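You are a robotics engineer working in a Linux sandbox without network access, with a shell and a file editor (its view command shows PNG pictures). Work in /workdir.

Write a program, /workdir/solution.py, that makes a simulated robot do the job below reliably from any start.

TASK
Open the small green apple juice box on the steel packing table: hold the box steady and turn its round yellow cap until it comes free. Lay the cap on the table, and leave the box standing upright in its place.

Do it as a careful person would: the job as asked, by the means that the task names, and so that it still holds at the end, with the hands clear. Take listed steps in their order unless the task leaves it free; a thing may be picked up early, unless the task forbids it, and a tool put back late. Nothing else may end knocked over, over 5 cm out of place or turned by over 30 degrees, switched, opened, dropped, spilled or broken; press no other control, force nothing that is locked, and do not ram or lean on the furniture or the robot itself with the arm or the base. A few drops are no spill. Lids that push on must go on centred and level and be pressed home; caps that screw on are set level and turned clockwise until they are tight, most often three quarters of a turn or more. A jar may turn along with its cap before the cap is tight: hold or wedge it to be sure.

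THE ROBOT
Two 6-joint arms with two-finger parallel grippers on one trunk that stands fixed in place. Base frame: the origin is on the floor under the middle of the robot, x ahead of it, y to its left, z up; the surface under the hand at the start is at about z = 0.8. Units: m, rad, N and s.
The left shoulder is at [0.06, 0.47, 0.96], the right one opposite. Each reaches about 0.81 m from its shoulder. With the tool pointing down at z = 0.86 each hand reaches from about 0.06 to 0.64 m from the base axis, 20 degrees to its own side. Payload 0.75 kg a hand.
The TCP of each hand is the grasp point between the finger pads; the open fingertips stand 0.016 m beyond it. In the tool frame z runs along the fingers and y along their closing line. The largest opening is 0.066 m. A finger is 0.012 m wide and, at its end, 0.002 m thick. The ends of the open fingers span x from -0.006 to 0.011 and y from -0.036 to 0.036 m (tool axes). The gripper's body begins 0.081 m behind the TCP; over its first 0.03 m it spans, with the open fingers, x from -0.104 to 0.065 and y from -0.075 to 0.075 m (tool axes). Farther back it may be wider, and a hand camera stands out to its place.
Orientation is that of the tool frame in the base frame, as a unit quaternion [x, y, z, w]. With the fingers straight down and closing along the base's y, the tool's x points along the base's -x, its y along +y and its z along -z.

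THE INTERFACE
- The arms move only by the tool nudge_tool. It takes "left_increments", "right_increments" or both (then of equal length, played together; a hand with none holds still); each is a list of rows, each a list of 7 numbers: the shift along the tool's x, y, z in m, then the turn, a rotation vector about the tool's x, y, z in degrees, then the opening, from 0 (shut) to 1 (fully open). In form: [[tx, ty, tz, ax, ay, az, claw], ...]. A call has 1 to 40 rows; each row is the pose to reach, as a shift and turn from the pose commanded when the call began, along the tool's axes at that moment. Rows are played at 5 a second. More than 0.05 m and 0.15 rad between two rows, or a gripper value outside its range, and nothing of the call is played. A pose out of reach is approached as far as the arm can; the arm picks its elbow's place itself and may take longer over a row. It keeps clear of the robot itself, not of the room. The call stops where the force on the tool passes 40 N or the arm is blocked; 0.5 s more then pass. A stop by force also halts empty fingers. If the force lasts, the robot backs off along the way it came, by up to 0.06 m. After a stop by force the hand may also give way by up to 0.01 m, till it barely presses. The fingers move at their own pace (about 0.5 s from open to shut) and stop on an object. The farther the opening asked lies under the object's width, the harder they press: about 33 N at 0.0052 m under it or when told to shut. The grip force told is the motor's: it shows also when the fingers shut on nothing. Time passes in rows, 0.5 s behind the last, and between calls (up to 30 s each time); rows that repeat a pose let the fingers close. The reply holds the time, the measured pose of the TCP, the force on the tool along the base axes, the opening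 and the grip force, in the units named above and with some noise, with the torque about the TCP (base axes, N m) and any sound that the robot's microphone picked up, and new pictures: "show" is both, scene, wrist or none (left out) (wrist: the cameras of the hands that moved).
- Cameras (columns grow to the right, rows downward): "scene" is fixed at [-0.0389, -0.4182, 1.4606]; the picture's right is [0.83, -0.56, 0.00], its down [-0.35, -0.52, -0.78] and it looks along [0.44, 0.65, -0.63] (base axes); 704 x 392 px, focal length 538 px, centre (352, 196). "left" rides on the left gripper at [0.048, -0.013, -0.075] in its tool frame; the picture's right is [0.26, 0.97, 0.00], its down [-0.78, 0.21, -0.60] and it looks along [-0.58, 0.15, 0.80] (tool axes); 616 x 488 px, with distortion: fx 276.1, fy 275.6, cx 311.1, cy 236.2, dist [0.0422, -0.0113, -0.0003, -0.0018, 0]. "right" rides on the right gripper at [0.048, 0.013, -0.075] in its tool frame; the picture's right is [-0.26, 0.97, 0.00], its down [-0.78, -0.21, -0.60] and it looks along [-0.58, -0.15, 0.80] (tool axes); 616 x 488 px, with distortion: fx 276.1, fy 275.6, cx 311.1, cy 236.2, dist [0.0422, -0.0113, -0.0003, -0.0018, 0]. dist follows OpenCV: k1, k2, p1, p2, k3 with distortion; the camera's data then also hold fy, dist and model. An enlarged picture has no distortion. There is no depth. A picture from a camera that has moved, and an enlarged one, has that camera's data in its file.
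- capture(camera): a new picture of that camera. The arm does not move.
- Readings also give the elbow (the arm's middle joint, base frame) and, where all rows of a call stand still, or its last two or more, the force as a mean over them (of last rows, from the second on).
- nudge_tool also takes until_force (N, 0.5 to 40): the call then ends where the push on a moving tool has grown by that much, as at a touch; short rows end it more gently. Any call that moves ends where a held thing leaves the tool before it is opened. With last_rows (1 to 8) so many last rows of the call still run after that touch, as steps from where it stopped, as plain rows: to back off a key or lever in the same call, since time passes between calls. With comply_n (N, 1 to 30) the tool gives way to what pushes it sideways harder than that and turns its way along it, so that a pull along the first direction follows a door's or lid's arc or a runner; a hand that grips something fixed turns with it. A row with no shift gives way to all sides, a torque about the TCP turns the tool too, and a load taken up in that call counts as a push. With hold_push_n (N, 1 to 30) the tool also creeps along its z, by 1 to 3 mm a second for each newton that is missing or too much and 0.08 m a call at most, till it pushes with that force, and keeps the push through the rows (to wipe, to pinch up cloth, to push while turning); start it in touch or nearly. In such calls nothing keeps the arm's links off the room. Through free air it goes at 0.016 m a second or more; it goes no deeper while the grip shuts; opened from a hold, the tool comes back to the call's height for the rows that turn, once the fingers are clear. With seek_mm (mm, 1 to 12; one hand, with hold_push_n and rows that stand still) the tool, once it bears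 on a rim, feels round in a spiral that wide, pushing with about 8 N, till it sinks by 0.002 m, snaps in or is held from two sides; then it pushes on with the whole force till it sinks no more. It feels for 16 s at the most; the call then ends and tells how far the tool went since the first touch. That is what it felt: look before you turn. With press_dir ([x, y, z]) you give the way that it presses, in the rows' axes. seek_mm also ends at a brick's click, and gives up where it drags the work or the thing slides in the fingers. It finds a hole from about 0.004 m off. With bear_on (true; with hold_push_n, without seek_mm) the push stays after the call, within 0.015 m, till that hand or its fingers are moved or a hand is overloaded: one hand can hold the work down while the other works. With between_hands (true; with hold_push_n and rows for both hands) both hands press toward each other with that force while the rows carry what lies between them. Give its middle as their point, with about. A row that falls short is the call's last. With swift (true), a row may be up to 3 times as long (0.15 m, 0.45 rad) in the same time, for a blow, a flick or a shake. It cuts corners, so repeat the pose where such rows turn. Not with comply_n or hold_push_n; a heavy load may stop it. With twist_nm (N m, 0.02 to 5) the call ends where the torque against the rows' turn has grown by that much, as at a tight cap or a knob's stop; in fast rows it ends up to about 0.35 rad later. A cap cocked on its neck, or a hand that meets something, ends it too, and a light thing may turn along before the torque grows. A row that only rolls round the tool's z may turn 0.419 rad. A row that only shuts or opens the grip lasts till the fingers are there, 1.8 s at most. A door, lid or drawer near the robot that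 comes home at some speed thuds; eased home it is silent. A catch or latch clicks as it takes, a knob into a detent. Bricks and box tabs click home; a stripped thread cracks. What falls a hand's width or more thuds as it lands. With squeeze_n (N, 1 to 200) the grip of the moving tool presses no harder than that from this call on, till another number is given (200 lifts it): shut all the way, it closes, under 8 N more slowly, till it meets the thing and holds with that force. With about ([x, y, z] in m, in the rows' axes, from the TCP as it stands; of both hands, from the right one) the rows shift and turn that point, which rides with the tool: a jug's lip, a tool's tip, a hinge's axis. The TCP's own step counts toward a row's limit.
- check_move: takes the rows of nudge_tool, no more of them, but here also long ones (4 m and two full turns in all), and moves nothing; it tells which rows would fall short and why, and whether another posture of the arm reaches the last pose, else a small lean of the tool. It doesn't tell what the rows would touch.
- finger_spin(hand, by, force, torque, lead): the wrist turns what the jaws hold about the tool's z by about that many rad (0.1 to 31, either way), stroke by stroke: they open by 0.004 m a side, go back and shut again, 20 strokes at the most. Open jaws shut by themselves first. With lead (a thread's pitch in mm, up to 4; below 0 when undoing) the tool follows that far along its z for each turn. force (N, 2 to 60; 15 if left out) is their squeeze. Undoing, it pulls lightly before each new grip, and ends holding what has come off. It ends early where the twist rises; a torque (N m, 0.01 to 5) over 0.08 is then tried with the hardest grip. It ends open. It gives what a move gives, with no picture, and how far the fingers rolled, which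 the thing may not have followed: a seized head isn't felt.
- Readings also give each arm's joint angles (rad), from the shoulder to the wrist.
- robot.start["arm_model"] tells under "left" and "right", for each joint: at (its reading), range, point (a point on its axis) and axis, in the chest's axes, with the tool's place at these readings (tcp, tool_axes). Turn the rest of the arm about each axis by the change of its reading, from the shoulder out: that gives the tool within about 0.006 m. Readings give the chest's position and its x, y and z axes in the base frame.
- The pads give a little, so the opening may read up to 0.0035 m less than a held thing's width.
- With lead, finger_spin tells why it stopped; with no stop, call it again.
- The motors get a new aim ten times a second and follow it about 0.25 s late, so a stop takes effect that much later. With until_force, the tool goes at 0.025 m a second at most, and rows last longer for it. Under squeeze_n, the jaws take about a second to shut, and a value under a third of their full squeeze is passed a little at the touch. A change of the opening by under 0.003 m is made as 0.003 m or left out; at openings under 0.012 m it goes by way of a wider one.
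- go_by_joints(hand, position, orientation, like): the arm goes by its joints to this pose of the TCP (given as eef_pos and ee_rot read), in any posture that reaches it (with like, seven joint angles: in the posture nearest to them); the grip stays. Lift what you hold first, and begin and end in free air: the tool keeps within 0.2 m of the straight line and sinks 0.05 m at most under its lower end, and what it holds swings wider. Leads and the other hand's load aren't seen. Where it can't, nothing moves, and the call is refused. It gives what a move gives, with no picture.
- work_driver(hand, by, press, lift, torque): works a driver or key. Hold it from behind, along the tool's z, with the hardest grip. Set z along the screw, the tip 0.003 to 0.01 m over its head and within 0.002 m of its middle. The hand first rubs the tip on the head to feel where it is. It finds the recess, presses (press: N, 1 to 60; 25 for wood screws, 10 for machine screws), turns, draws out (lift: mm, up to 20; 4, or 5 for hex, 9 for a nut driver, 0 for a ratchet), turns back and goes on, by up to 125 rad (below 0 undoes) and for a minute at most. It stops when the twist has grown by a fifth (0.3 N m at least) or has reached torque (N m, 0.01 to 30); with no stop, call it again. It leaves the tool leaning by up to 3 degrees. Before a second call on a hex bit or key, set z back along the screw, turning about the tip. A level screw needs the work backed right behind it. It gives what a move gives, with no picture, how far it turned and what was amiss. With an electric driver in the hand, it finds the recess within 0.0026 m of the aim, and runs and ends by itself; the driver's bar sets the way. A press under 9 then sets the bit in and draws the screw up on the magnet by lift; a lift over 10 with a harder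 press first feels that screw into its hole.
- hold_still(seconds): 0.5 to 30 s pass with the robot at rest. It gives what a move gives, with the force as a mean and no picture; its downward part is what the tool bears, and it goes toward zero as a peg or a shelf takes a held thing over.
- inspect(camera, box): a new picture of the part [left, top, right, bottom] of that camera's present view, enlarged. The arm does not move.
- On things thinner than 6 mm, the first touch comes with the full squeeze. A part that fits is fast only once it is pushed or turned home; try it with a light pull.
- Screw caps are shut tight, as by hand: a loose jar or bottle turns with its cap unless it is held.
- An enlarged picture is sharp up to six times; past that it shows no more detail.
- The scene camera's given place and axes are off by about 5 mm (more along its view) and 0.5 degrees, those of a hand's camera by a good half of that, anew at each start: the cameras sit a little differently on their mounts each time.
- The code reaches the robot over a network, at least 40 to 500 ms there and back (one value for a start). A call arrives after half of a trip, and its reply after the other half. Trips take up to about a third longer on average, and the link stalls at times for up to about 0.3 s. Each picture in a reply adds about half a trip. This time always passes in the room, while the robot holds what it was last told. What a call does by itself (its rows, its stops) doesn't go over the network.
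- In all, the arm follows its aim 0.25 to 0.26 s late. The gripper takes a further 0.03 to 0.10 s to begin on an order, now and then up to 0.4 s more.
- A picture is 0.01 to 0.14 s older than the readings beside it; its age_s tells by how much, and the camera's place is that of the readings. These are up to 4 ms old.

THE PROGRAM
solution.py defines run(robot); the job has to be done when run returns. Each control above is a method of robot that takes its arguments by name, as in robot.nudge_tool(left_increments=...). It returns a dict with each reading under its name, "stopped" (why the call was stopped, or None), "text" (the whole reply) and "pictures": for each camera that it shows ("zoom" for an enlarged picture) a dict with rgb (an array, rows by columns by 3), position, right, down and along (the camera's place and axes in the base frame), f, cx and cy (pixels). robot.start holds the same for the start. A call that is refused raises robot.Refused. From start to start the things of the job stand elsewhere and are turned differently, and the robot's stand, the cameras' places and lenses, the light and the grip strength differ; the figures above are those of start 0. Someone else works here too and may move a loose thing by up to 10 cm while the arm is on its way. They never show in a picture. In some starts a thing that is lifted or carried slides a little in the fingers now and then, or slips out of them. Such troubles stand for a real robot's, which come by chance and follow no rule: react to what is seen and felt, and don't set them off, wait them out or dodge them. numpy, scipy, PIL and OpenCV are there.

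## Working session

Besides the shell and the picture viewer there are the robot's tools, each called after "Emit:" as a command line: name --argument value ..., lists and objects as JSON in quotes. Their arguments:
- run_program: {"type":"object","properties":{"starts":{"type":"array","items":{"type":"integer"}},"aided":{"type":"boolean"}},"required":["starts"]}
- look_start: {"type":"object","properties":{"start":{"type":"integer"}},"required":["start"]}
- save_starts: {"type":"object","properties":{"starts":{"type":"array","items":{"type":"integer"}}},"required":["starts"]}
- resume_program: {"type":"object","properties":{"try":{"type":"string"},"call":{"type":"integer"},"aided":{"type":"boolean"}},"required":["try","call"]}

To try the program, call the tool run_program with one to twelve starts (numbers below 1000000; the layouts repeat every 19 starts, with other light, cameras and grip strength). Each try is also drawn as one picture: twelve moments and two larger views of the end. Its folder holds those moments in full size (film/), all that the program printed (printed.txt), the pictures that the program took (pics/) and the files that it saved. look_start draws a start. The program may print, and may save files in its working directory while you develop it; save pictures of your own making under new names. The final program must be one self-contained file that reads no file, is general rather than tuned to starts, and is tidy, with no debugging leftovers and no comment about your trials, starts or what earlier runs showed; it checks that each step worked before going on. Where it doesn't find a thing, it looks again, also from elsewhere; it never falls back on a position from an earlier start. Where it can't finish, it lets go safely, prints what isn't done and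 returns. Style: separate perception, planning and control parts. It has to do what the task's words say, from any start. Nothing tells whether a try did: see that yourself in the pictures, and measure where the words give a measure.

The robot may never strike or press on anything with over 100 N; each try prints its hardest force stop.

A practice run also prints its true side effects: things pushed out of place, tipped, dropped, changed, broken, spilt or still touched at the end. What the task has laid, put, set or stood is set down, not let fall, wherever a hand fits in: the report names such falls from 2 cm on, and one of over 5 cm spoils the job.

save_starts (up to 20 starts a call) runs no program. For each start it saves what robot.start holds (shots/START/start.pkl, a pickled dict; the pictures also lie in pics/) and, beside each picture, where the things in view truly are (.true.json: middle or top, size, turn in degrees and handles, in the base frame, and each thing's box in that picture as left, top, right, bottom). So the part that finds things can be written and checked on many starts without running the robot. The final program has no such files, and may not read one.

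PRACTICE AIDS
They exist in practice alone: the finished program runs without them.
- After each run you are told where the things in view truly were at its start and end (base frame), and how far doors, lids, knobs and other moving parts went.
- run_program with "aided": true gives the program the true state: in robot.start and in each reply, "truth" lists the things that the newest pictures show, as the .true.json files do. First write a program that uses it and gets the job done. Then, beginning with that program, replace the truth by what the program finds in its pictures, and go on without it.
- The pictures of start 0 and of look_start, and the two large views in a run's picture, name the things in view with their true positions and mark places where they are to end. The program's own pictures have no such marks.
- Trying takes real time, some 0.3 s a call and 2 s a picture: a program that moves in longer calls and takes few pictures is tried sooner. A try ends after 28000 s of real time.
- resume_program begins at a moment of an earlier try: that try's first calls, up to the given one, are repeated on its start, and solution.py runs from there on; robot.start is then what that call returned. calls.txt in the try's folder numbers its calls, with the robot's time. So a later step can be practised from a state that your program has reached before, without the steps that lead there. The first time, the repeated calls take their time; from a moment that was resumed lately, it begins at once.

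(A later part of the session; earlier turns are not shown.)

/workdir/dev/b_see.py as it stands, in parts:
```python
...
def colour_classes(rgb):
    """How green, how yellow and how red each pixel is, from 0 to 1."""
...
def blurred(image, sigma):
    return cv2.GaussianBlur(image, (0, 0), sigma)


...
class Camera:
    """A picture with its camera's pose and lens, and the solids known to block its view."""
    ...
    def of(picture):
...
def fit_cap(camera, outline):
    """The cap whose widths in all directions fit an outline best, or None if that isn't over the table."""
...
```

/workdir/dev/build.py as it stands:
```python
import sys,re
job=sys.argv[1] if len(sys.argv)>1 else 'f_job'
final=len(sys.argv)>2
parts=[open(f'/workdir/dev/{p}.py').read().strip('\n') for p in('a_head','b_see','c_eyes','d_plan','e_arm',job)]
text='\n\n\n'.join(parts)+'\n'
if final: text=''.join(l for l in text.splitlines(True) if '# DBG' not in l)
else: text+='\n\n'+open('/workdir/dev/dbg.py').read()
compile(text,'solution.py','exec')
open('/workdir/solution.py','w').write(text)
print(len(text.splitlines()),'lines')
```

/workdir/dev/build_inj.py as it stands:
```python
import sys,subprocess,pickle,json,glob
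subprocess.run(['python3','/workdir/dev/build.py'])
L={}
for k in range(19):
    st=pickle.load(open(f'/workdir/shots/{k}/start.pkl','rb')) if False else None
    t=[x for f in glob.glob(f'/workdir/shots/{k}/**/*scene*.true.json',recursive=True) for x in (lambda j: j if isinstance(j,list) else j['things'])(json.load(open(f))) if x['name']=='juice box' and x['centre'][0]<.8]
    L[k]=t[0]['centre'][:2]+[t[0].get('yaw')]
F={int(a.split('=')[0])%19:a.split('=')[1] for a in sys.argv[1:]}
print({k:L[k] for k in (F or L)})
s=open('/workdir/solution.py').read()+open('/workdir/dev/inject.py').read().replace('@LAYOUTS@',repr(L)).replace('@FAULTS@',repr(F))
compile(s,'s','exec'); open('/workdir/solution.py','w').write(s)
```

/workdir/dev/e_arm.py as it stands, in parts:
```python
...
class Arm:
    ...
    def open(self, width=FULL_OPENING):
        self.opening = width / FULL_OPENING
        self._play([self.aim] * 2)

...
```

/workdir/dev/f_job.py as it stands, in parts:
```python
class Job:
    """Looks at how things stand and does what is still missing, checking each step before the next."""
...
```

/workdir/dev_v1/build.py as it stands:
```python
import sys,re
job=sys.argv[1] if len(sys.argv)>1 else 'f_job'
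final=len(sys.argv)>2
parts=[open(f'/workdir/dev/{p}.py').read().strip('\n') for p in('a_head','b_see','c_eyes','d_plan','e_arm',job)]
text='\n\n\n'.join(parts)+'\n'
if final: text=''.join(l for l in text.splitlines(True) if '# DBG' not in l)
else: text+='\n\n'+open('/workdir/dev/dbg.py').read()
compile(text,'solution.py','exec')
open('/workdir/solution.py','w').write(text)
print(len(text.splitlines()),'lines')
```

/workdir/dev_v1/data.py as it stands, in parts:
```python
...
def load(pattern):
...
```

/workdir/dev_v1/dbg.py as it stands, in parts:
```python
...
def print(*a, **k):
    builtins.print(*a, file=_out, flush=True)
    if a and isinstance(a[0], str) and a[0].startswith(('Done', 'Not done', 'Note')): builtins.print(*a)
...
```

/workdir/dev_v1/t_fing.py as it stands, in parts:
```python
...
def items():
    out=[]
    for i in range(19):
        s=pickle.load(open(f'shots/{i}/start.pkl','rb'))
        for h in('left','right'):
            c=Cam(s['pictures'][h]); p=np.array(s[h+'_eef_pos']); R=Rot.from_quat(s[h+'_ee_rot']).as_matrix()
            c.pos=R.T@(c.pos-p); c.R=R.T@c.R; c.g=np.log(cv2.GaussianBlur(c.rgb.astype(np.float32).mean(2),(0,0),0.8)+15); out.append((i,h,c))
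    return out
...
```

View /workdir/runs/013_start1/sheet.png

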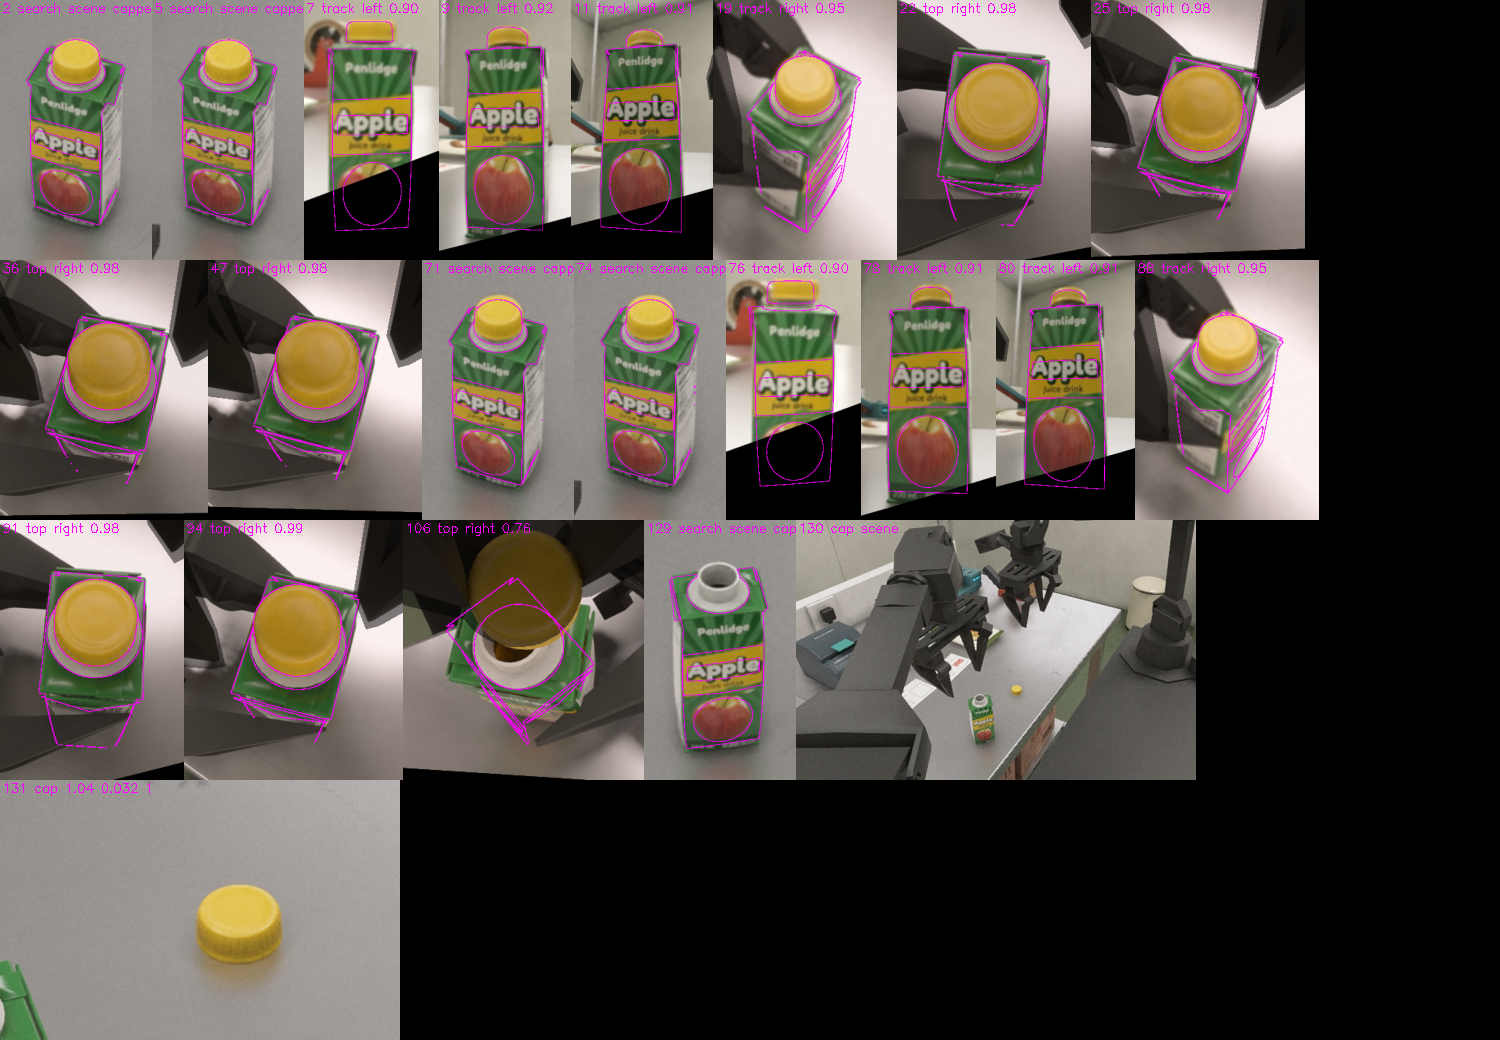

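```bash
cd /workdir; cat > dev/t_dump.py <<'EOF'
import sys,pickle,numpy as np
np.set_printoptions(precision=2,suppress=True,linewidth=220)
L=pickle.load(open(f'runs/{sys.argv[1]}/log.pkl','rb'))
for i in range(int(sys.argv[2]),int(sys.argv[3])):
    n,k,r=L[i]
    if 'left_eef_pos' in r:
        print(i,n[:5],*['| %s p%s F%s M%s w%.1f g%.0f'%(s[0],(np.array(r[s+'_eef_pos'])*1e3).round(1),r[s+'_wrist_force'],r[s+'_moment'],1e3*r[s+'_gripper_width'],r[s+'_grip_force']) for s in('left','right')], [l for l in r['text'].split('\n') if 'heard' in l])
EOF
python3 dev/t_dump.py 013_start1 97 106; python3 dev/t_dump.py 013_start1 24 34; python3 dev/t_dump.py 013_start1 55 60; sed -n 99,104p runs/013_start1/calls.txt | cut -c1-200
```

```text
97 nudge | l p[304.2 -61.6 869.4] F[-2.1, 4.7, 9.9] M[0.18, -0.04, 0.0] w46.4 g16 | r p[342.4 -40.8 934.7] F[-5.6, -7.6, -0.3] M[-0.32, 0.15, 0.09] w45.9 g0 []
98 nudge | l p[304.2 -61.9 869.2] F[-2.8, 4.6, 10.3] M[0.2, 0.02, -0.05] w46.4 g16 | r p[341.2 -42.8 934. ] F[3.8, 6.0, 3.0] M[0.19, -0.29, -0.06] w45.9 g0 []
99 nudge | l p[304.1 -62.  869.1] F[-2.2, 4.6, 9.9] M[0.14, -0.01, 0.02] w46.4 g16 | r p[341.1 -43.1 933.9] F[2.2, 3.7, 4.3] M[0.24, -0.12, -0.04] w26.4 g33 []
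100 nudge | l p[304.  -62.1 869.1] F[-1.8, 3.4, 9.5] M[0.2, -0.05, -0.05] w46.4 g16 | r p[341.1 -43.2 933.9] F[2.6, 3.1, 2.3] M[-0.13, 0.31, 0.04] w26.4 g33 []
101 nudge | l p[307.9 -60.1 867.4] F[0.8, 2.3, 8.3] M[-0.01, 0.48, 0.09] w47.1 g16 | r p[343.3 -44.8 935.5] F[2.6, 1.3, 5.4] M[0.01, -0.13, -0.14] w26.2 g33 []
102 nudge | l p[304.  -61.5 867.2] F[-1.3, 3.1, 6.8] M[-0.18, 0.1, 0.08] w46.2 g14 | r p[341.6 -44.3 945. ] F[-8.9, -11.4, -5.8] M[0.32, -0.28, -0.04] w26.2 g33 []
103 nudge | l p[303.6 -61.6 867.1] F[-0.5, 1.1, 8.5] M[0.22, 0.11, -0.03] w46.0 g16 | r p[345.3 -44.6 960.7] F[-13.9, -17.4, -5.7] M[0.29, -0.14, -0.04] w26.2 g32 []
104 nudge | l p[303.6 -61.7 867.1] F[0.7, 0.6, 8.3] M[0.28, 0.12, -0.05] w46.0 g16 | r p[343.2 -45.2 967.7] F[-10.4, -12.6, -5.6] M[0.17, -0.26, -0.04] w26.2 g33 []
26 nudge | l p[306.1 -59.2 868.4] F[-3.0, 4.8, 10.0] M[0.17, 0.0, -0.04] w46.4 g15 | r p[341.5 -39.6 926.8] F[14.6, 22.0, 1.7] M[-0.31, 0.12, 0.04] w46.0 g0 []
27 nudge | l p[306.2 -59.2 868.4] F[-2.7, 4.6, 11.1] M[0.21, -0.04, -0.06] w46.4 g15 | r p[340.9 -41.3 930.2] F[-0.8, -2.7, -7.4] M[0.33, -0.18, -0.04] w46.0 g0 []
28 nudge | l p[306.2 -59.2 868.4] F[-1.8, 5.2, 10.4] M[0.17, 0.0, -0.02] w46.4 g14 | r p[341.9 -38.9 930.9] F[9.1, 12.4, -1.4] M[-0.27, 0.27, 0.04] w46.0 g0 []
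29 nudge | l p[306.1 -59.4 868.4] F[-1.0, 3.9, 10.7] M[0.19, 0.01, 0.0] w46.4 g15 | r p[342.3 -38.6 930.9] F[4.1, 3.5, -0.7] M[0.29, -0.07, -0.03] w26.1 g33 []
30 nudge | l p[305.9 -59.5 868.3] F[-1.6, 2.9, 11.0] M[0.1, -0.1, 0.0] w46.4 g15 | r p[342.  -38.8 930.8] F[15.4, 21.2, 5.4] M[-0.21, 0.18, 0.04] w26.1 g33 []
31 nudge | l p[307.5 -59.  868.1] F[-0.4, 1.7, 9.2] M[0.17, 0.05, -0.14] w46.4 g14 | r p[339.3 -41.  932.4] F[4.9, 7.9, 7.5] M[-0.54, 0.11, -0.09] w26.1 g33 []
32 nudge | l p[307.3 -59.2 868.1] F[-0.1, 2.4, 9.9] M[0.11, 0.03, 0.03] w46.4 g15 | r p[339.  -41.2 932.5] F[10.4, 14.6, 2.9] M[0.09, -0.21, -0.07] w26.1 g33 []
33 nudge | l p[306.8 -59.3 868. ] F[-0.7, 1.9, 9.9] M[0.11, -0.04, 0.13] w46.4 g15 | r p[339.  -41.8 932.7] F[5.3, 8.0, -0.3] M[0.28, -0.14, -0.07] w46.0 g0 []
55 nudge | l p[307.1 -59.4 867.7] F[-0.3, 0.9, 7.5] M[-0.03, -0.09, 0.03] w46.4 g14 | r p[341.5 -41.3 952.4] F[-10.8, -15.3, -6.6] M[0.31, -0.26, -0.01] w26.1 g33 []
56 nudge | l p[307.1 -59.4 867.7] F[-0.3, 0.7, 7.9] M[-0.03, -0.11, -0.02] w46.4 g15 | r p[341.5 -41.  970. ] F[-12.9, -16.9, -7.0] M[0.31, -0.21, -0.02] w26.1 g33 []
57 nudge | l p[307.1 -59.5 867.7] F[0.4, 0.4, 7.9] M[-0.02, -0.13, 0.0] w46.4 g15 | r p[341.5 -40.9 970.2] F[-6.2, -9.3, -2.4] M[-0.13, 0.18, 0.07] w34.0 g0 []
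58 nudge | l p[307.  -59.5 867.7] F[0.4, 1.0, 8.5] M[-0.01, -0.1, -0.02] w46.4 g15 | r p[341.7 -40.7 973. ] F[-2.9, -4.5, 0.7] M[-0.03, 0.07, -0.02] w0.0 g25 []
59 nudge | l p[307.  -59.5 867.7] F[0.7, 0.6, 7.5] M[-0.03, -0.13, -0.01] w46.4 g15 | r p[341.7 -40.6 972.8] F[-1.2, -0.8, 1.3] M[-0.17, 0.16, 0.02] w45.9 g0 []
99 116.2 s nudge_tool
100 117.0 s nudge_tool
101 121.0 s nudge_tool
102 122.3 s nudge_tool
103 123.3 s nudge_tool
104 124.3 s nudge_tool
```

```bash
cd /workdir; cat >> dev/inject.py <<'EOF'
_inject0 = _inject
def _inject(fault):
    if fault.startswith('squeeze'): Job.BOX_SQUEEZE = float(fault.split(':')[1])
    else: _inject0(fault)
EOF
for k in 0 1 2 3 4 5 6 7 8 9 10 11 12 13 14 15 16 17 18; do f=$(ls runs/0{09,10,12,13}_start$k/debug.txt 2>/dev/null | tail -1); echo -n "$k: "; grep -m1 "squeeze_n': 16" $f | grep -o "w[0-9.]* g"; done 2>/dev/null | tr '\n' ' '; python3 dev/build_inj.py 0=squeeze:7 1=squeeze:7 9=squeeze:10 14=squeeze:10 13=squeeze:35 18=squeeze:35
```

```text
0: w36.7 g 1: w46.5 g 2: w46.2 g 3: w36.6 g 4: w46.6 g 5: w36.7 g 6: 7: w36.7 g 8: w36.8 g 9: w37.0 g 10: 11: w36.9 g 12: 13: w46.3 g 14: w46.4 g 15: w46.4 g 16: w46.4 g 17: w36.7 g 18: w37.0 g 1340 lines
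{0: [0.319, -0.011, -63.0], 1: [0.339, -0.035, -162.0], 9: [0.371, -0.053, 110.0], 14: [0.37, -0.074, -5.0], 13: [0.338, -0.115, -137.0], 18: [0.39, -0.03, -54.0]}
```

Emit:
run_program --starts '[0,1,9,14,13,18]' --aided true

```text
start 0: the program ran to its end; ended at 96 s after 83 calls; force stops 0; side effects: none; picture: runs/014_start0/film.png
truly, at the start (base frame, m): juice box middle [0.319, -0.011, 0.859], turned -63.0 degrees; lid middle [0.319, -0.011, 0.916], turned -63.0 degrees; void slip middle [0.51, -0.17, 0.8], its own corners [[0.468, -0.11, 0.8], [0.477, -0.235, 0.8], [0.552, -0.23, 0.8], [0.543, -0.105, 0.8]], 100% lying open; tare key middle [0.517, 0.17, 0.841], slid to -0.0 (shut 0.0, open 0.002); rubber stamp middle [0.51, 0.07, 0.839], turned -90.0 degrees; marker pen middle [0.472, 0.25, 0.809], turned -90.0 degrees; label roll middle [0.58, -0.15, 0.838], turned -90.0 degrees; packing slip middle [0.52, -0.03, 0.8], turned -90.0 degrees; print key middle [0.677, -0.045, 0.89], slid to -0.0 (shut 0.0, open 0.002); nut bag middle [0.6, -0.33, 0.815]
truly, at the end (base frame, m): juice box middle [0.32, -0.012, 0.859], turned -62.0 degrees; lid middle [0.348, -0.142, 0.805], turned 162.0 degrees; tare key middle [0.517, 0.17, 0.841], slid to -0.0 (shut 0.0, open 0.002); rubber stamp middle [0.51, 0.07, 0.839], turned -90.0 degrees; void slip middle [0.51, -0.17, 0.8], its own corners [[0.468, -0.11, 0.8], [0.477, -0.235, 0.8], [0.552, -0.23, 0.8], [0.543, -0.105, 0.8]], 100% lying open; marker pen middle [0.472, 0.25, 0.809], turned -90.0 degrees; label roll middle [0.58, -0.15, 0.838], turned -90.0 degrees; packing slip middle [0.52, -0.03, 0.8], turned -90.0 degrees; print key middle [0.677, -0.045, 0.89], slid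 to -0.0 (shut 0.0, open 0.002)
truly, parts that move: tare key slides from 0 (shut) to 2 (open) mm: -0 at the start, -0 to -0 on the way, -0 at the end; print key slides from 0 (shut) to 2 (open) mm: -0 at the start, -0 to -0 on the way, -0 at the end; printer lid turns from 0 (shut) to 100 (open) degrees: -0 at the start, -0 to -0 on the way, -0 at the end
Note: fault squeeze:7
Done: the box stands open in its place and its cap lies on the table.

start 1: the program ran to its end; ended at 98 s after 88 calls; force stops 0; side effects: none; picture: runs/014_start1/film.png
truly, at the start (base frame, m): juice box middle [0.339, -0.035, 0.859], turned -162.0 degrees; lid middle [0.339, -0.035, 0.916], turned -162.0 degrees; rubber stamp middle [0.56, 0.07, 0.839], turned -90.0 degrees; tare key middle [0.567, 0.17, 0.841], slid to -0.0 (shut 0.0, open 0.002); marker pen middle [0.522, 0.25, 0.809], turned -90.0 degrees; void slip middle [0.56, -0.17, 0.8], its own corners [[0.518, -0.11, 0.8], [0.527, -0.235, 0.8], [0.602, -0.23, 0.8], [0.593, -0.105, 0.8]], 100% lying open; packing slip middle [0.57, -0.03, 0.8], turned -90.0 degrees; label roll middle [0.63, -0.15, 0.838], turned -90.0 degrees
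truly, at the end (base frame, m): juice box middle [0.336, -0.035, 0.859], turned -149.0 degrees; lid middle [0.353, -0.176, 0.805], turned 77.0 degrees; rubber stamp middle [0.56, 0.07, 0.839], turned -90.0 degrees; tare key middle [0.567, 0.17, 0.841], slid to -0.0 (shut 0.0, open 0.002); marker pen middle [0.522, 0.25, 0.809], turned -90.0 degrees; void slip middle [0.56, -0.17, 0.8], its own corners [[0.518, -0.11, 0.8], [0.527, -0.235, 0.8], [0.602, -0.23, 0.8], [0.593, -0.105, 0.8]], 100% lying open; packing slip middle [0.57, -0.03, 0.8], turned -90.0 degrees; label roll middle [0.63, -0.15, 0.838], turned -90.0 degrees
truly, parts that move: tare key slides from 0 (shut) to 2 (open) mm: -0 at the start, -0 to -0 on the way, -0 at the end; print key slides from 0 (shut) to 2 (open) mm: -0 at the start, -0 to -0 on the way, -0 at the end
Note: fault squeeze:7
Done: the box stands open in its place and its cap lies on the table.

start 9: the program ran to its end; ended at 97 s after 86 calls; force stops 0; side effects: none; picture: runs/014_start9/film.png
truly, at the start (base frame, m): juice box middle [0.371, -0.053, 0.859], turned 110.0 degrees; lid middle [0.371, -0.053, 0.916], turned 110.0 degrees; rubber stamp middle [0.51, 0.17, 0.839], turned -90.0 degrees; packing slip middle [0.52, 0.07, 0.8], turned -90.0 degrees; void slip middle [0.51, -0.07, 0.8], its own corners [[0.468, -0.01, 0.8], [0.477, -0.135, 0.8], [0.552, -0.13, 0.8], [0.543, -0.005, 0.8]], 100% lying open; tare key middle [0.517, 0.27, 0.841], slid to -0.0 (shut 0.0, open 0.002); label roll middle [0.58, -0.05, 0.838], turned -90.0 degrees; print key middle [0.677, 0.055, 0.89], slid to -0.0 (shut 0.0, open 0.002); marker pen middle [0.472, 0.35, 0.809], turned -90.0 degrees;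 label printer middle [0.727, 0.09, 0.844], turned -90.0 degrees; printer lid middle [0.763, 0.09, 0.903], turned to -0.0 degrees (shut 0.0, open 100.0); ink pad middle [0.715, -0.085, 0.808], turned -90.0 degrees; nut bag middle [0.6, -0.23, 0.815]; label roll middle [0.762, 0.09, 0.847], turned -90.0 degrees; parcel scale middle [0.638, 0.35, 0.826], turned -90.0 degrees
truly, at the end (base frame, m): juice box middle [0.372, -0.057, 0.859], turned 107.0 degrees; rubber stamp middle [0.51, 0.17, 0.839], turned -90.0 degrees; packing slip middle [0.52, 0.07, 0.8], turned -90.0 degrees; void slip middle [0.51, -0.07, 0.8], its own corners [[0.468, -0.01, 0.8], [0.477, -0.135, 0.8], [0.552, -0.13, 0.8], [0.543, -0.005, 0.8]], 100% lying open; tare key middle [0.517, 0.27, 0.841], slid to -0.0 (shut 0.0, open 0.002); label roll middle [0.58, -0.05, 0.838], turned -90.0 degrees; lid middle [0.347, -0.197, 0.805], turned -22.0 degrees; print key middle [0.677, 0.055, 0.89], slid to -0.0 (shut 0.0, open 0.002); marker pen middle [0.472, 0.35, 0.809], turned -90.0 degrees; label printer middle [0.727, 0.09, 0.844], turned -90.0 degrees; printer lid middle [0.763, 0.09, 0.903], turned to -0.0 degrees (shut 0.0, open 100.0); ink pad middle [0.715, -0.085, 0.808], turned -90.0 degrees; nut bag middle [0.6, -0.23, 0.815]; label roll middle [0.762, 0.09, 0.847], turned -90.0 degrees; parcel scale middle [0.638, 0.35, 0.826], turned -90.0 degrees
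truly, parts that move: tare key slides from 0 (shut) to 2 (open) mm: -0 at the start, -0 to -0 on the way, -0 at the end; print key slides from 0 (shut) to 2 (open) mm: -0 at the start, -0 to -0 on the way, -0 at the end; printer lid turns from 0 (shut) to 100 (open) degrees: -0 at the start, -0 to -0 on the way, -0 at the end; tape gun roller turns from 0 (shut) to 360 (open) degrees: 0 at the start, 0 to 0 on the way, 0 at the end; tape gun roll turns from 0 (shut) to 360 (open) degrees: -0 at the start, -0 to -0 on the way, -0 at the end
Note: fault squeeze:10
Done: the box stands open in its place and its cap lies on the table.

start 14: the program ran to its end; ended at 93 s after 81 calls; force stops 0; side effects: none; picture: runs/014_start14/film.png
truly, at the start (base frame, m): juice box middle [0.37, -0.074, 0.859], turned -5.0 degrees; lid middle [0.37, -0.074, 0.916], turned -5.0 degrees; rubber stamp middle [0.51, 0.07, 0.839], turned -90.0 degrees; tare key middle [0.517, 0.17, 0.841], slid to -0.0 (shut 0.0, open 0.002); packing slip middle [0.52, -0.03, 0.8], turned -90.0 degrees; marker pen middle [0.472, 0.25, 0.809], turned -90.0 degrees; void slip middle [0.51, -0.17, 0.8], its own corners [[0.468, -0.11, 0.8], [0.477, -0.235, 0.8], [0.552, -0.23, 0.8], [0.543, -0.105, 0.8]], 100% lying open; label roll middle [0.58, -0.15, 0.838], turned -90.0 degrees; print key middle [0.677, -0.045, 0.89], slid to -0.0 (shut 0.0, open 0.002); nut bag middle [0.6, -0.33, 0.815]
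truly, at the end (base frame, m): juice box middle [0.373, -0.076, 0.859], turned -5.0 degrees; rubber stamp middle [0.51, 0.07, 0.839], turned -90.0 degrees; lid middle [0.351, -0.225, 0.805], turned -113.0 degrees; tare key middle [0.517, 0.17, 0.841], slid to -0.0 (shut 0.0, open 0.002); packing slip middle [0.52, -0.03, 0.8], turned -90.0 degrees; marker pen middle [0.472, 0.25, 0.809], turned -90.0 degrees; void slip middle [0.51, -0.17, 0.8], its own corners [[0.468, -0.11, 0.8], [0.477, -0.235, 0.8], [0.552, -0.23, 0.8], [0.543, -0.105, 0.8]], 100% lying open; label roll middle [0.58, -0.15, 0.838], turned -90.0 degrees; print key middle [0.677, -0.045, 0.89], slid to -0.0 (shut 0.0, open 0.002)
truly, parts that move: tare key slides from 0 (shut) to 2 (open) mm: -0 at the start, -0 to -0 on the way, -0 at the end; print key slides from 0 (shut) to 2 (open) mm: -0 at the start, -0 to -0 on the way, -0 at the end; printer lid turns from 0 (shut) to 100 (open) degrees: -0 at the start, -0 to -0 on the way, -0 at the end; tape gun roller turns from 0 (shut) to 360 (open) degrees: 0 at the start, 0 to 0 on the way, 0 at the end
Note: fault squeeze:10
Done: the box stands open in its place and its cap lies on the table.

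start 13: the program ran to its end; ended at 107 s after 82 calls; force stops 0; side effects: none; picture: runs/014_start13/film.png
truly, at the start (base frame, m): juice box middle [0.338, -0.115, 0.859], turned -137.0 degrees; lid middle [0.338, -0.115, 0.916], turned -137.0 degrees; rubber stamp middle [0.51, 0.07, 0.839], turned -90.0 degrees; tare key middle [0.517, 0.17, 0.841], slid to -0.0 (shut 0.0, open 0.002); packing slip middle [0.52, -0.03, 0.8], turned -90.0 degrees; marker pen middle [0.472, 0.25, 0.809], turned -90.0 degrees; void slip middle [0.51, -0.17, 0.8], its own corners [[0.468, -0.11, 0.8], [0.477, -0.235, 0.8], [0.552, -0.23, 0.8], [0.543, -0.105, 0.8]], 100% lying open; label roll middle [0.58, -0.15, 0.838], turned -90.0 degrees; print key middle [0.677, -0.045, 0.89], slid to -0.0 (shut 0.0, open 0.002); parcel scale middle [0.638, 0.25, 0.826], turned -90.0 degrees; label printer middle [0.727, -0.01, 0.844], turned -90.0 degrees; printer lid middle [0.763, -0.01, 0.903], turned to -0.0 degrees (shut 0.0, open 100.0)
truly, at the end (base frame, m): juice box middle [0.34, -0.119, 0.859], turned -138.0 degrees; rubber stamp middle [0.51, 0.07, 0.839], turned -90.0 degrees; tare key middle [0.517, 0.17, 0.841], slid to -0.0 (shut 0.0, open 0.002); packing slip middle [0.52, -0.03, 0.8], turned -90.0 degrees; marker pen middle [0.472, 0.25, 0.809], turned -90.0 degrees; void slip middle [0.51, -0.17, 0.8], its own corners [[0.468, -0.11, 0.8], [0.477, -0.235, 0.8], [0.552, -0.23, 0.8], [0.543, -0.105, 0.8]], 100% lying open; lid middle [0.352, -0.258, 0.805], turned 58.0 degrees; label roll middle [0.58, -0.15, 0.838], turned -90.0 degrees; print key middle [0.677, -0.045, 0.89], slid to -0.0 (shut 0.0, open 0.002); parcel scale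 middle [0.638, 0.25, 0.826], turned -90.0 degrees; label printer middle [0.727, -0.01, 0.844], turned -90.0 degrees; printer lid middle [0.763, -0.01, 0.903], turned to -0.0 degrees (shut 0.0, open 100.0)
truly, parts that move: tare key slides from 0 (shut) to 2 (open) mm: -0 at the start, -0 to -0 on the way, -0 at the end; print key slides from 0 (shut) to 2 (open) mm: -0 at the start, -0 to -0 on the way, -0 at the end; printer lid turns from 0 (shut) to 100 (open) degrees: -0 at the start, -0 to -0 on the way, -0 at the end; tape gun roller turns from 0 (shut) to 360 (open) degrees: 0 at the start, 0 to 0 on the way, 0 at the end; tape gun roll turns from 0 (shut) to 360 (open) degrees: -0 at the start, -0 to -0 on the way, -0 at the end
Note: fault squeeze:35
Done: the box stands open in its place and its cap lies on the table.

start 18: the program ran to its end; ended at 134 s after 90 calls; force stops 0; side effects: none; picture: runs/014_start18/film.png
truly, at the start (base frame, m): juice box middle [0.39, -0.03, 0.859], turned -54.0 degrees; lid middle [0.39, -0.03, 0.916], turned -54.0 degrees; rubber stamp middle [0.51, 0.17, 0.839], turned -90.0 degrees; packing slip middle [0.52, 0.07, 0.8], turned -90.0 degrees; tare key middle [0.517, 0.27, 0.841], slid to -0.0 (shut 0.0, open 0.002); void slip middle [0.51, -0.07, 0.8], its own corners [[0.468, -0.01, 0.8], [0.477, -0.135, 0.8], [0.552, -0.13, 0.8], [0.543, -0.005, 0.8]], 100% lying open; label roll middle [0.58, -0.05, 0.838], turned -90.0 degrees; marker pen middle [0.472, 0.35, 0.809], turned -90.0 degrees; print key middle [0.677, 0.055, 0.89], slid to -0.0 (shut 0.0, open 0.002); nut bag middle [0.6, -0.23, 0.815]; label printer middle [0.727, 0.09, 0.844], turned -90.0 degrees; parcel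 scale middle [0.638, 0.35, 0.826], turned -90.0 degrees; printer lid middle [0.763, 0.09, 0.903], turned to -0.0 degrees (shut 0.0, open 100.0)
truly, at the end (base frame, m): juice box middle [0.394, -0.034, 0.859], turned -55.0 degrees; lid middle [0.35, -0.156, 0.805], turned 144.0 degrees; rubber stamp middle [0.51, 0.17, 0.839], turned -90.0 degrees; packing slip middle [0.52, 0.07, 0.8], turned -90.0 degrees; tare key middle [0.517, 0.27, 0.841], slid to -0.0 (shut 0.0, open 0.002); void slip middle [0.51, -0.07, 0.8], its own corners [[0.468, -0.01, 0.8], [0.477, -0.135, 0.8], [0.552, -0.13, 0.8], [0.543, -0.005, 0.8]], 100% lying open; marker pen middle [0.472, 0.35, 0.809], turned -90.0 degrees; label roll middle [0.58, -0.05, 0.838], turned -90.0 degrees; print key middle [0.677, 0.055, 0.89], slid to -0.0 (shut 0.0, open 0.002); nut bag middle [0.6, -0.23, 0.815]; label printer middle [0.727, 0.09, 0.844], turned -90.0 degrees; parcel scale middle [0.638, 0.35, 0.826], turned -90.0 degrees; printer lid middle [0.763, 0.09, 0.903], turned to -0.0 degrees (shut 0.0, open 100.0)
truly, parts that move: tare key slides from 0 (shut) to 2 (open) mm: -0 at the start, -0 to -0 on the way, -0 at the end; print key slides from 0 (shut) to 2 (open) mm: -0 at the start, -0 to -0 on the way, -0 at the end; printer lid turns from 0 (shut) to 100 (open) degrees: -0 at the start, -0 to -0 on the way, -0 at the end; tape gun roller turns from 0 (shut) to 360 (open) degrees: 0 at the start, 0 to 0 on the way, 0 at the end; tape gun roll turns from 0 (shut) to 360 (open) degrees: -0 at the start, -0 to -0 on the way, -0 at the end
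Note: fault squeeze:35
Done: the box stands open in its place and its cap lies on the table.
```

```bash
cd /workdir; cat > solution.py <<'EOF'
import numpy as np
def run(robot):
    for k in range(12):
        r = robot.nudge_tool(right_increments=[[0,0,0,0,0,-5,0],[0,0,0,0,0,-10,0]])
        t = {x['name']: x for x in r.get('truth', []) if x['name'] in ('juice box', 'lid') and x['centre'][0] < .8}
        print(k, r['right_moment'], r['right_wrist_force'], r['left_moment'], round(r['right_joint angles'][6],2), [(n, x['centre'], x.get('yaw'), x.get('tilt')) for n, x in t.items()], [l for l in r['text'].split('\n') if 'heard' in l])
EOF
```

```text
(no output)
```

Emit:
resume_program --try "013_start1" --call 100 --aided true

```text
start 1: the program ran to its end; ended at 131 s after 12 calls; force stops 0; side effects: juice is still touched; juice/cap is still touched; picture: runs/015_start1/film.png
truly, at the start (base frame, m): juice box middle [0.339, -0.035, 0.859], turned -162.0 degrees; lid middle [0.339, -0.035, 0.916], turned -162.0 degrees; rubber stamp middle [0.56, 0.07, 0.839], turned -90.0 degrees; tare key middle [0.567, 0.17, 0.841], slid to -0.0 (shut 0.0, open 0.002); marker pen middle [0.522, 0.25, 0.809], turned -90.0 degrees; void slip middle [0.56, -0.17, 0.8], its own corners [[0.518, -0.11, 0.8], [0.527, -0.235, 0.8], [0.602, -0.23, 0.8], [0.593, -0.105, 0.8]], 100% lying open; packing slip middle [0.57, -0.03, 0.8], turned -90.0 degrees; label roll middle [0.63, -0.15, 0.838], turned -90.0 degrees
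truly, at the end (base frame, m): juice box middle [0.345, -0.04, 0.861], turned -151.0 degrees; lid middle [0.353, -0.046, 0.92], turned -171.0 degrees; packing slip middle [0.57, -0.03, 0.8], turned -90.0 degrees; rubber stamp middle [0.56, 0.07, 0.839], turned -90.0 degrees; void slip middle [0.56, -0.17, 0.8], its own corners [[0.518, -0.11, 0.8], [0.527, -0.235, 0.8], [0.602, -0.23, 0.8], [0.593, -0.105, 0.8]], 100% lying open; tare key middle [0.567, 0.17, 0.841], slid to -0.0 (shut 0.0, open 0.002); label roll middle [0.63, -0.15, 0.838], turned -90.0 degrees; marker pen middle [0.522, 0.25, 0.809], turned -90.0 degrees; print key middle [0.727, -0.045, 0.89], slid to -0.0 (shut 0.0, open 0.002); label printer middle [0.777, -0.01, 0.844], turned -90.0 degrees; nut bag middle [0.65, -0.33, 0.815]; ink pad middle [0.765, -0.185, 0.808], turned -90.0 degrees
truly, parts that move: tare key slides from 0 (shut) to 2 (open) mm: -0 at the start, -0 to -0 on the way, -0 at the end; print key slides from 0 (shut) to 2 (open) mm: -0 at the start, -0 to -0 on the way, -0 at the end
0 [-0.67, 0.24, -0.53] [7.7, 12.0, 6.6] [-0.1, -0.14, 0.33] -0.08 [('juice box', [0.339, -0.043, 0.86], -160.0, 3), ('lid', [0.34, -0.046, 0.92], -160.0, 3)] []
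1 [-0.22, -0.03, -0.79] [-2.8, -1.1, 0.7] [0.32, 0.15, 0.79] -0.25 [('juice box', [0.338, -0.043, 0.86], -151.0, 4), ('lid', [0.34, -0.047, 0.92], -150.0, 4)] []
2 [-0.57, -0.02, -0.43] [0.2, 4.2, 2.0] [0.33, 0.11, 0.52] -0.44 [('juice box', [0.338, -0.043, 0.86], -151.0, 4), ('lid', [0.34, -0.047, 0.92], -151.0, 5)] []
3 [-0.1, -0.1, -0.81] [2.6, 7.4, 3.2] [0.31, 0.02, 0.64] -0.59 [('juice box', [0.338, -0.043, 0.86], -150.0, 5), ('lid', [0.34, -0.048, 0.92], -150.0, 5)] []
4 [0.02, -0.37, -0.71] [-9.2, -8.4, -3.1] [0.32, 0.12, 0.56] -0.78 [('juice box', [0.338, -0.043, 0.86], -150.0, 6), ('lid', [0.341, -0.049, 0.92], -150.0, 6)] []
5 [-0.35, -0.03, -0.7] [-0.2, 3.9, 2.4] [0.32, 0.14, 0.56] -0.95 [('juice box', [0.338, -0.043, 0.86], -150.0, 6), ('lid', [0.341, -0.049, 0.92], -150.0, 6)] []
6 [0.03, -0.21, -0.7] [-4.0, -1.7, 1.0] [0.33, 0.19, 0.4] -1.14 [('juice box', [0.339, -0.043, 0.86], -148.0, 8), ('lid', [0.344, -0.05, 0.92], -148.0, 8)] []
7 [0.21, -0.44, -0.71] [-16.3, -15.3, -5.8] [0.33, 0.25, 0.4] -1.3 [('juice box', [0.34, -0.043, 0.86], -148.0, 8), ('lid', [0.344, -0.05, 0.92], -148.0, 8)] []
8 [-0.07, -0.18, -0.39] [-4.1, -1.3, 5.3] [-0.21, 0.31, 0.12] -1.5 [('juice box', [0.34, -0.043, 0.86], -148.0, 8), ('lid', [0.346, -0.049, 0.92], -148.0, 8)] []
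9 [0.2, -0.18, -0.19] [-6.2, -3.0, 3.4] [0.05, 0.4, 0.08] -1.68 [('juice box', [0.342, -0.042, 0.861], -148.0, 8), ('lid', [0.348, -0.048, 0.92], -149.0, 8)] []
10 [0.02, 0.08, 0.02] [1.3, 0.6, 1.4] [0.27, 0.05, 0.02] -1.87 [('juice box', [0.345, -0.04, 0.861], -151.0, 10), ('lid', [0.353, -0.046, 0.92], -171.0, 10)] []
11 [-0.17, 0.13, 0.03] [4.7, 5.4, 3.0] [-0.03, 0.03, -0.02] -2.03 [('juice box', [0.345, -0.04, 0.861], -151.0, 10), ('lid', [0.353, -0.046, 0.92], -171.0, 10)] []
```

```bash
cd /workdir; cat > dev/t_cap2.py <<'EOF'
import sys,pickle,glob,re
exec(open('dev/a_head.py').read()+open('dev/b_see.py').read())
np.set_printoptions(precision=0,suppress=True,linewidth=200)
rows=[];tiles=[]
for d in sorted(glob.glob('runs/01[234]_*')):
    L=pickle.load(open(d+'/log.pkl','rb'))
    for i,(n,k,r) in enumerate(L):
        if n=='inspect' and i>60:
            cam=Camera.of(r['pictures']['zoom'])
            if np.ptp(k['box'][::2])>130 and k['camera']!='scene' and False: continue
            for th in (0.35,0.7):
                yellow = colour_classes(blurred(cam.rgb, 0.7))[..., 1] > th
                mask = cv2.morphologyEx(yellow.astype(np.uint8), cv2.MORPH_OPEN, np.ones((3, 3)))
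                for o in cv2.findContours(mask, cv2.RETR_EXTERNAL, cv2.CHAIN_APPROX_SIMPLE)[0]:
                    if cv2.contourArea(o)<300: continue
                    c=fit_cap(cam,o[:,0])
                    if c is None or not .7<c.size<1.3 or c.misfit>0.09: continue
                    print(d[5:],i,k['camera'],th,c.place[:2]*1e3,'flat' if c.flat else 'rim','size %.2f misfit %.3f solid %.3f'%(c.size,c.misfit,cv2.contourArea(o)/cv2.contourArea(cv2.convexHull(o))))
EOF
OMP_NUM_THREADS=1 timeout 500 python3 dev/t_cap2.py | grep -v "013_start0 1[2-7][0-9]"; grep -E "^(patches|cap )" runs/013_start4/debug.txt | cut -c1-330
```

```text
012_start0 86 scene 0.35 [ 353. -140.] flat size 1.00 misfit 0.018 solid 0.984
012_start0 86 scene 0.7 [ 353. -140.] flat size 0.99 misfit 0.010 solid 0.980
012_start1 78 scene 0.35 [ 346. -174.] flat size 1.03 misfit 0.013 solid 0.983
012_start1 78 scene 0.7 [ 345. -174.] flat size 1.00 misfit 0.014 solid 0.982
012_start1 80 scene 0.35 [ 345. -173.] flat size 1.05 misfit 0.036 solid 0.966
012_start1 80 scene 0.7 [ 345. -174.] flat size 1.00 misfit 0.007 solid 0.988
012_start1 82 left 0.35 [ 367. -163.] flat size 1.03 misfit 0.032 solid 0.986
012_start1 82 left 0.7 [ 368. -164.] flat size 0.99 misfit 0.012 solid 0.991
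012_start1 84 right 0.35 [ 336. -164.] flat size 1.00 misfit 0.002 solid 0.991
012_start1 84 right 0.7 [ 336. -164.] flat size 0.99 misfit 0.004 solid 0.952
012_start102 86 right 0.35 [ 360. -341.] flat size 1.00 misfit 0.007 solid 0.991
012_start102 86 right 0.7 [ 360. -341.] flat size 0.99 misfit 0.006 solid 0.990
012_start17 102 left 0.35 [357. 196.] flat size 1.00 misfit 0.004 solid 0.989
012_start17 102 left 0.7 [357. 196.] flat size 0.99 misfit 0.004 solid 0.986
013_start0 72 scene 0.35 [342. -72.] flat size 0.96 misfit 0.022 solid 0.981
013_start0 72 scene 0.7 [342. -72.] flat size 0.92 misfit 0.023 solid 0.685
013_start0 76 scene 0.35 [342. -73.] flat size 1.00 misfit 0.028 solid 0.975
013_start0 76 scene 0.7 [342. -72.] flat size 0.99 misfit 0.014 solid 0.980
013_start0 80 right 0.35 [339. -87.] flat size 1.00 misfit 0.005 solid 0.989
013_start0 80 right 0.7 [339. -87.] flat size 0.99 misfit 0.005 solid 0.985
013_start0 84 right 0.35 [330. -86.] flat size 0.94 misfit 0.031 solid 0.983
013_start0 84 right 0.7 [331. -86.] flat size 0.91 misfit 0.006 solid 0.991
013_start0 89 right 0.35 [329. -88.] flat size 0.92 misfit 0.036 solid 0.982
013_start0 89 right 0.7 [330. -88.] flat size 0.89 misfit 0.011 solid 0.979
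013_start0 94 scene 0.35 [342. -72.] flat size 0.96 misfit 0.021 solid 0.976
013_start0 94 scene 0.7 [342. -73.] flat size 0.92 misfit 0.022 solid 0.665
013_start0 98 scene 0.35 [342. -72.] flat size 1.00 misfit 0.025 solid 0.975
013_start0 98 scene 0.7 [342. -72.] flat size 0.99 misfit 0.012 solid 0.982
013_start0 102 right 0.35 [339. -87.] flat size 1.00 misfit 0.006 solid 0.988
013_start0 102 right 0.7 [339. -87.] flat size 0.99 misfit 0.006 solid 0.984
013_start0 106 right 0.35 [330. -86.] flat size 0.94 misfit 0.037 solid 0.984
013_start0 106 right 0.7 [331. -85.] flat size 0.91 misfit 0.006 solid 0.991
013_start0 110 scene 0.35 [342. -72.] flat size 0.96 misfit 0.023 solid 0.981
013_start0 110 scene 0.7 [342. -73.] flat size 0.92 misfit 0.023 solid 0.654
013_start0 114 scene 0.35 [342. -72.] flat size 1.00 misfit 0.017 solid 0.984
013_start0 114 scene 0.7 [342. -72.] flat size 0.98 misfit 0.015 solid 0.984
013_start0 118 right 0.35 [339. -87.] flat size 1.00 misfit 0.004 solid 0.988
013_start0 118 right 0.7 [339. -87.] flat size 0.99 misfit 0.004 solid 0.981
013_start1 71 scene 0.35 [ 421. -135.] flat size 1.26 misfit 0.012 solid 0.981
013_start1 71 scene 0.7 [ 421. -134.] flat size 1.23 misfit 0.010 solid 0.984
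013_start1 74 scene 0.35 [ 421. -135.] flat size 1.26 misfit 0.012 solid 0.981
013_start1 74 scene 0.7 [ 421. -134.] flat size 1.23 misfit 0.012 solid 0.984
013_start1 129 scene 0.35 [ 344. -184.] flat size 1.03 misfit 0.016 solid 0.987
013_start1 129 scene 0.7 [ 344. -184.] flat size 1.00 misfit 0.011 solid 0.982
013_start1 131 scene 0.35 [ 344. -184.] flat size 1.04 misfit 0.032 solid 0.974
013_start1 131 scene 0.7 [ 344. -184.] flat size 1.00 misfit 0.007 solid 0.989
013_start13 100 right 0.35 [ 363. -264.] flat size 1.00 misfit 0.005 solid 0.992
013_start13 100 right 0.7 [ 363. -264.] flat size 1.00 misfit 0.004 solid 0.991
013_start14 95 left 0.35 [ 352. -176.] flat size 0.97 misfit 0.028 solid 0.986
013_start14 95 left 0.7 [ 352. -176.] flat size 0.91 misfit 0.019 solid 0.981
013_start18 91 right 0.35 [ 340. -165.] flat size 0.99 misfit 0.005 solid 0.986
013_start18 91 right 0.7 [ 341. -165.] flat size 0.94 misfit 0.022 solid 0.977
013_start5 90 left 0.35 [364. 294.] flat size 1.00 misfit 0.006 solid 0.991
013_start5 90 left 0.7 [364. 294.] flat size 1.00 misfit 0.006 solid 0.982
013_start9 94 scene 0.35 [ 329. -208.] flat size 1.03 misfit 0.016 solid 0.984
013_start9 94 scene 0.7 [ 329. -208.] flat size 1.01 misfit 0.014 solid 0.981
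013_start9 96 scene 0.35 [ 330. -208.] flat size 1.04 misfit 0.035 solid 0.980
013_start9 96 scene 0.7 [ 329. -208.] flat size 1.01 misfit 0.009 solid 0.991
013_start9 99 right 0.35 [ 351. -208.] flat size 0.98 misfit 0.005 solid 0.991
013_start9 99 right 0.7 [ 351. -208.] flat size 0.98 misfit 0.005 solid 0.986
014_start0 83 scene 0.35 [ 352. -139.] flat size 1.00 misfit 0.012 solid 0.988
014_start0 83 scene 0.7 [ 352. -138.] flat size 0.99 misfit 0.011 solid 0.981
014_start1 82 scene 0.35 [ 350. -175.] flat size 1.03 misfit 0.014 solid 0.987
014_start1 82 scene 0.7 [ 350. -174.] flat size 1.00 misfit 0.017 solid 0.986
014_start1 84 scene 0.35 [ 349. -174.] flat size 1.05 misfit 0.035 solid 0.970
014_start1 84 scene 0.7 [ 350. -175.] flat size 1.00 misfit 0.008 solid 0.990
014_start1 86 left 0.35 [ 372. -163.] flat size 1.03 misfit 0.034 solid 0.985
014_start1 86 left 0.7 [ 372. -164.] flat size 0.98 misfit 0.011 solid 0.991
014_start1 88 right 0.35 [ 341. -164.] flat size 1.00 misfit 0.003 solid 0.990
014_start1 88 right 0.7 [ 341. -164.] flat size 0.99 misfit 0.004 solid 0.952
014_start13 82 right 0.35 [ 365. -265.] flat size 1.00 misfit 0.005 solid 0.991
014_start13 82 right 0.7 [ 365. -265.] flat size 0.99 misfit 0.004 solid 0.992
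014_start14 81 left 0.35 [ 355. -178.] flat size 0.97 misfit 0.029 solid 0.983
014_start14 81 left 0.7 [ 355. -179.] flat size 0.92 misfit 0.013 solid 0.978
014_start18 87 scene 0.35 [ 348. -149.] flat size 1.04 misfit 0.038 solid 0.985
014_start18 87 scene 0.7 [ 349. -148.] flat size 1.01 misfit 0.012 solid 0.986
014_start18 90 right 0.35 [ 342. -165.] flat size 0.99 misfit 0.004 solid 0.986
014_start18 90 right 0.7 [ 343. -165.] flat size 0.93 misfit 0.025 solid 0.977
014_start9 81 scene 0.35 [ 326. -205.] flat size 1.03 misfit 0.018 solid 0.982
014_start9 81 scene 0.7 [ 326. -205.] flat size 1.01 misfit 0.015 solid 0.980
014_start9 83 scene 0.35 [ 327. -204.] flat size 1.04 misfit 0.039 solid 0.978
014_start9 83 scene 0.7 [ 326. -205.] flat size 1.01 misfit 0.009 solid 0.991
014_start9 86 right 0.35 [ 348. -204.] flat size 0.99 misfit 0.005 solid 0.990
014_start9 86 right 0.7 [ 349. -204.] flat size 0.98 misfit 0.005 solid 0.984
cap in hand [ 1.5 -0.5 14.2]
cap in hand [ 0.6 -0.2 12.2]
cap in hand [ 0.2 -0.9 13. ]
patches scene [(array([335. ,  99.3, 800. ]), 1.18, 0.252), (array([ 516.2, -295.2,  800. ]), 1.24, 0.025)] near [345.9 124.7 800. ]
cap [ 513.3 -284.2  800. ] [0. 0. 1.] size 0.81 misfit 0.232
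patches left [(array([368.7, 110.8, 800. ]), 1.32, 0.306)] near [345.9 124.7 800. ]
patches right [] near [345.9 124.7 800. ]
patches scene [(array([335. ,  99.2, 800. ]), 1.18, 0.249), (array([ 516.2, -295.2,  800. ]), 1.24, 0.023)] near [345.9 124.7 800. ]
cap [ 513.2 -284.3  800. ] [0. 0. 1.] size 0.80 misfit 0.225
patches left [(array([397.4,  99.5, 800. ]), 0.75, 0.276)] near [345.9 124.7 800. ]
patches right [(array([ 556.9, -286.4,  800. ]), 1.11, 0.059), (array([ 539.8, -308.3,  800. ]), 0.63, 0.054)] near [345.9 124.7 800. ]
patches scene [(array([335. ,  99.3, 800. ]), 1.18, 0.252), (array([ 517.4, -296. ,  800. ]), 1.18, 0.059)] near [345.9 124.7 800. ]
patches left [] near [345.9 124.7 800. ]
patches right [(array([ 535.8, -275.2,  800. ]), 0.67, 0.06), (array([ 537.5, -298.5,  800. ]), 0.71, 0.071)] near [345.9 124.7 800. ]
cap [ 537.8 -299.   800. ] [0. 1. 0.] size 0.61 misfit 0.061
cap [ 537.8 -299.   800. ] [0. 1. 0.] size 0.61 misfit 0.060
patches scene [(array([335.2,  98.7, 800. ]), 1.2, 0.234), (array([ 516.1, -295.3,  800. ]), 1.24, 0.026)] near [345.9 124.7 800. ]
patches left [(array([367. , 108.7, 800. ]), 1.36, 0.315)] near [345.9 124.7 800. ]
patches right [] near [345.9 124.7 800. ]
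```

```bash
cd /workdir; cat > dev/t_slide.py <<'EOF'
import sys,pickle,glob,numpy as np
from scipy.spatial.transform import Rotation as R
np.set_printoptions(precision=1,suppress=True,linewidth=220)
for d in sorted(glob.glob('runs/0*_start*')):
    try: L=pickle.load(open(d+'/log.pkl','rb'))
    except Exception: continue
    rel=[];box=[]
    for n,k,r in L:
        if 'left_eef_pos' not in r: continue
        lid=[x for x in r.get('truth',[]) if x['name']=='lid' and x['centre'][0]<.8]
        for s in('left','right'):
            if lid and 0.023<r[s+'_gripper_width']<0.03:
                p=np.array(r[s+'_eef_pos']); c=np.array(lid[0]['centre'])
                if c[2]>0.93 or c[2]<0.9: rel.append(np.r_[R.from_quat(r[s+'_ee_rot']).inv().apply(c-p)*1e3,lid[0].get('tilt',0)])
    if rel: rel=np.array(rel); print(d[5:],len(rel),'range',np.ptp(rel,axis=0),'maxstep',np.abs(np.diff(rel,axis=0)).max(0) if len(rel)>1 else '')
EOF
timeout 550 python3 dev/t_slide.py
```

```text
Traceback (most recent call last):
  File "/workdir/dev/t_slide.py", line 8, in <module>
    for n,k,r in L:
        ^^^^^
ValueError: not enough values to unpack (expected 3, got 2)
```

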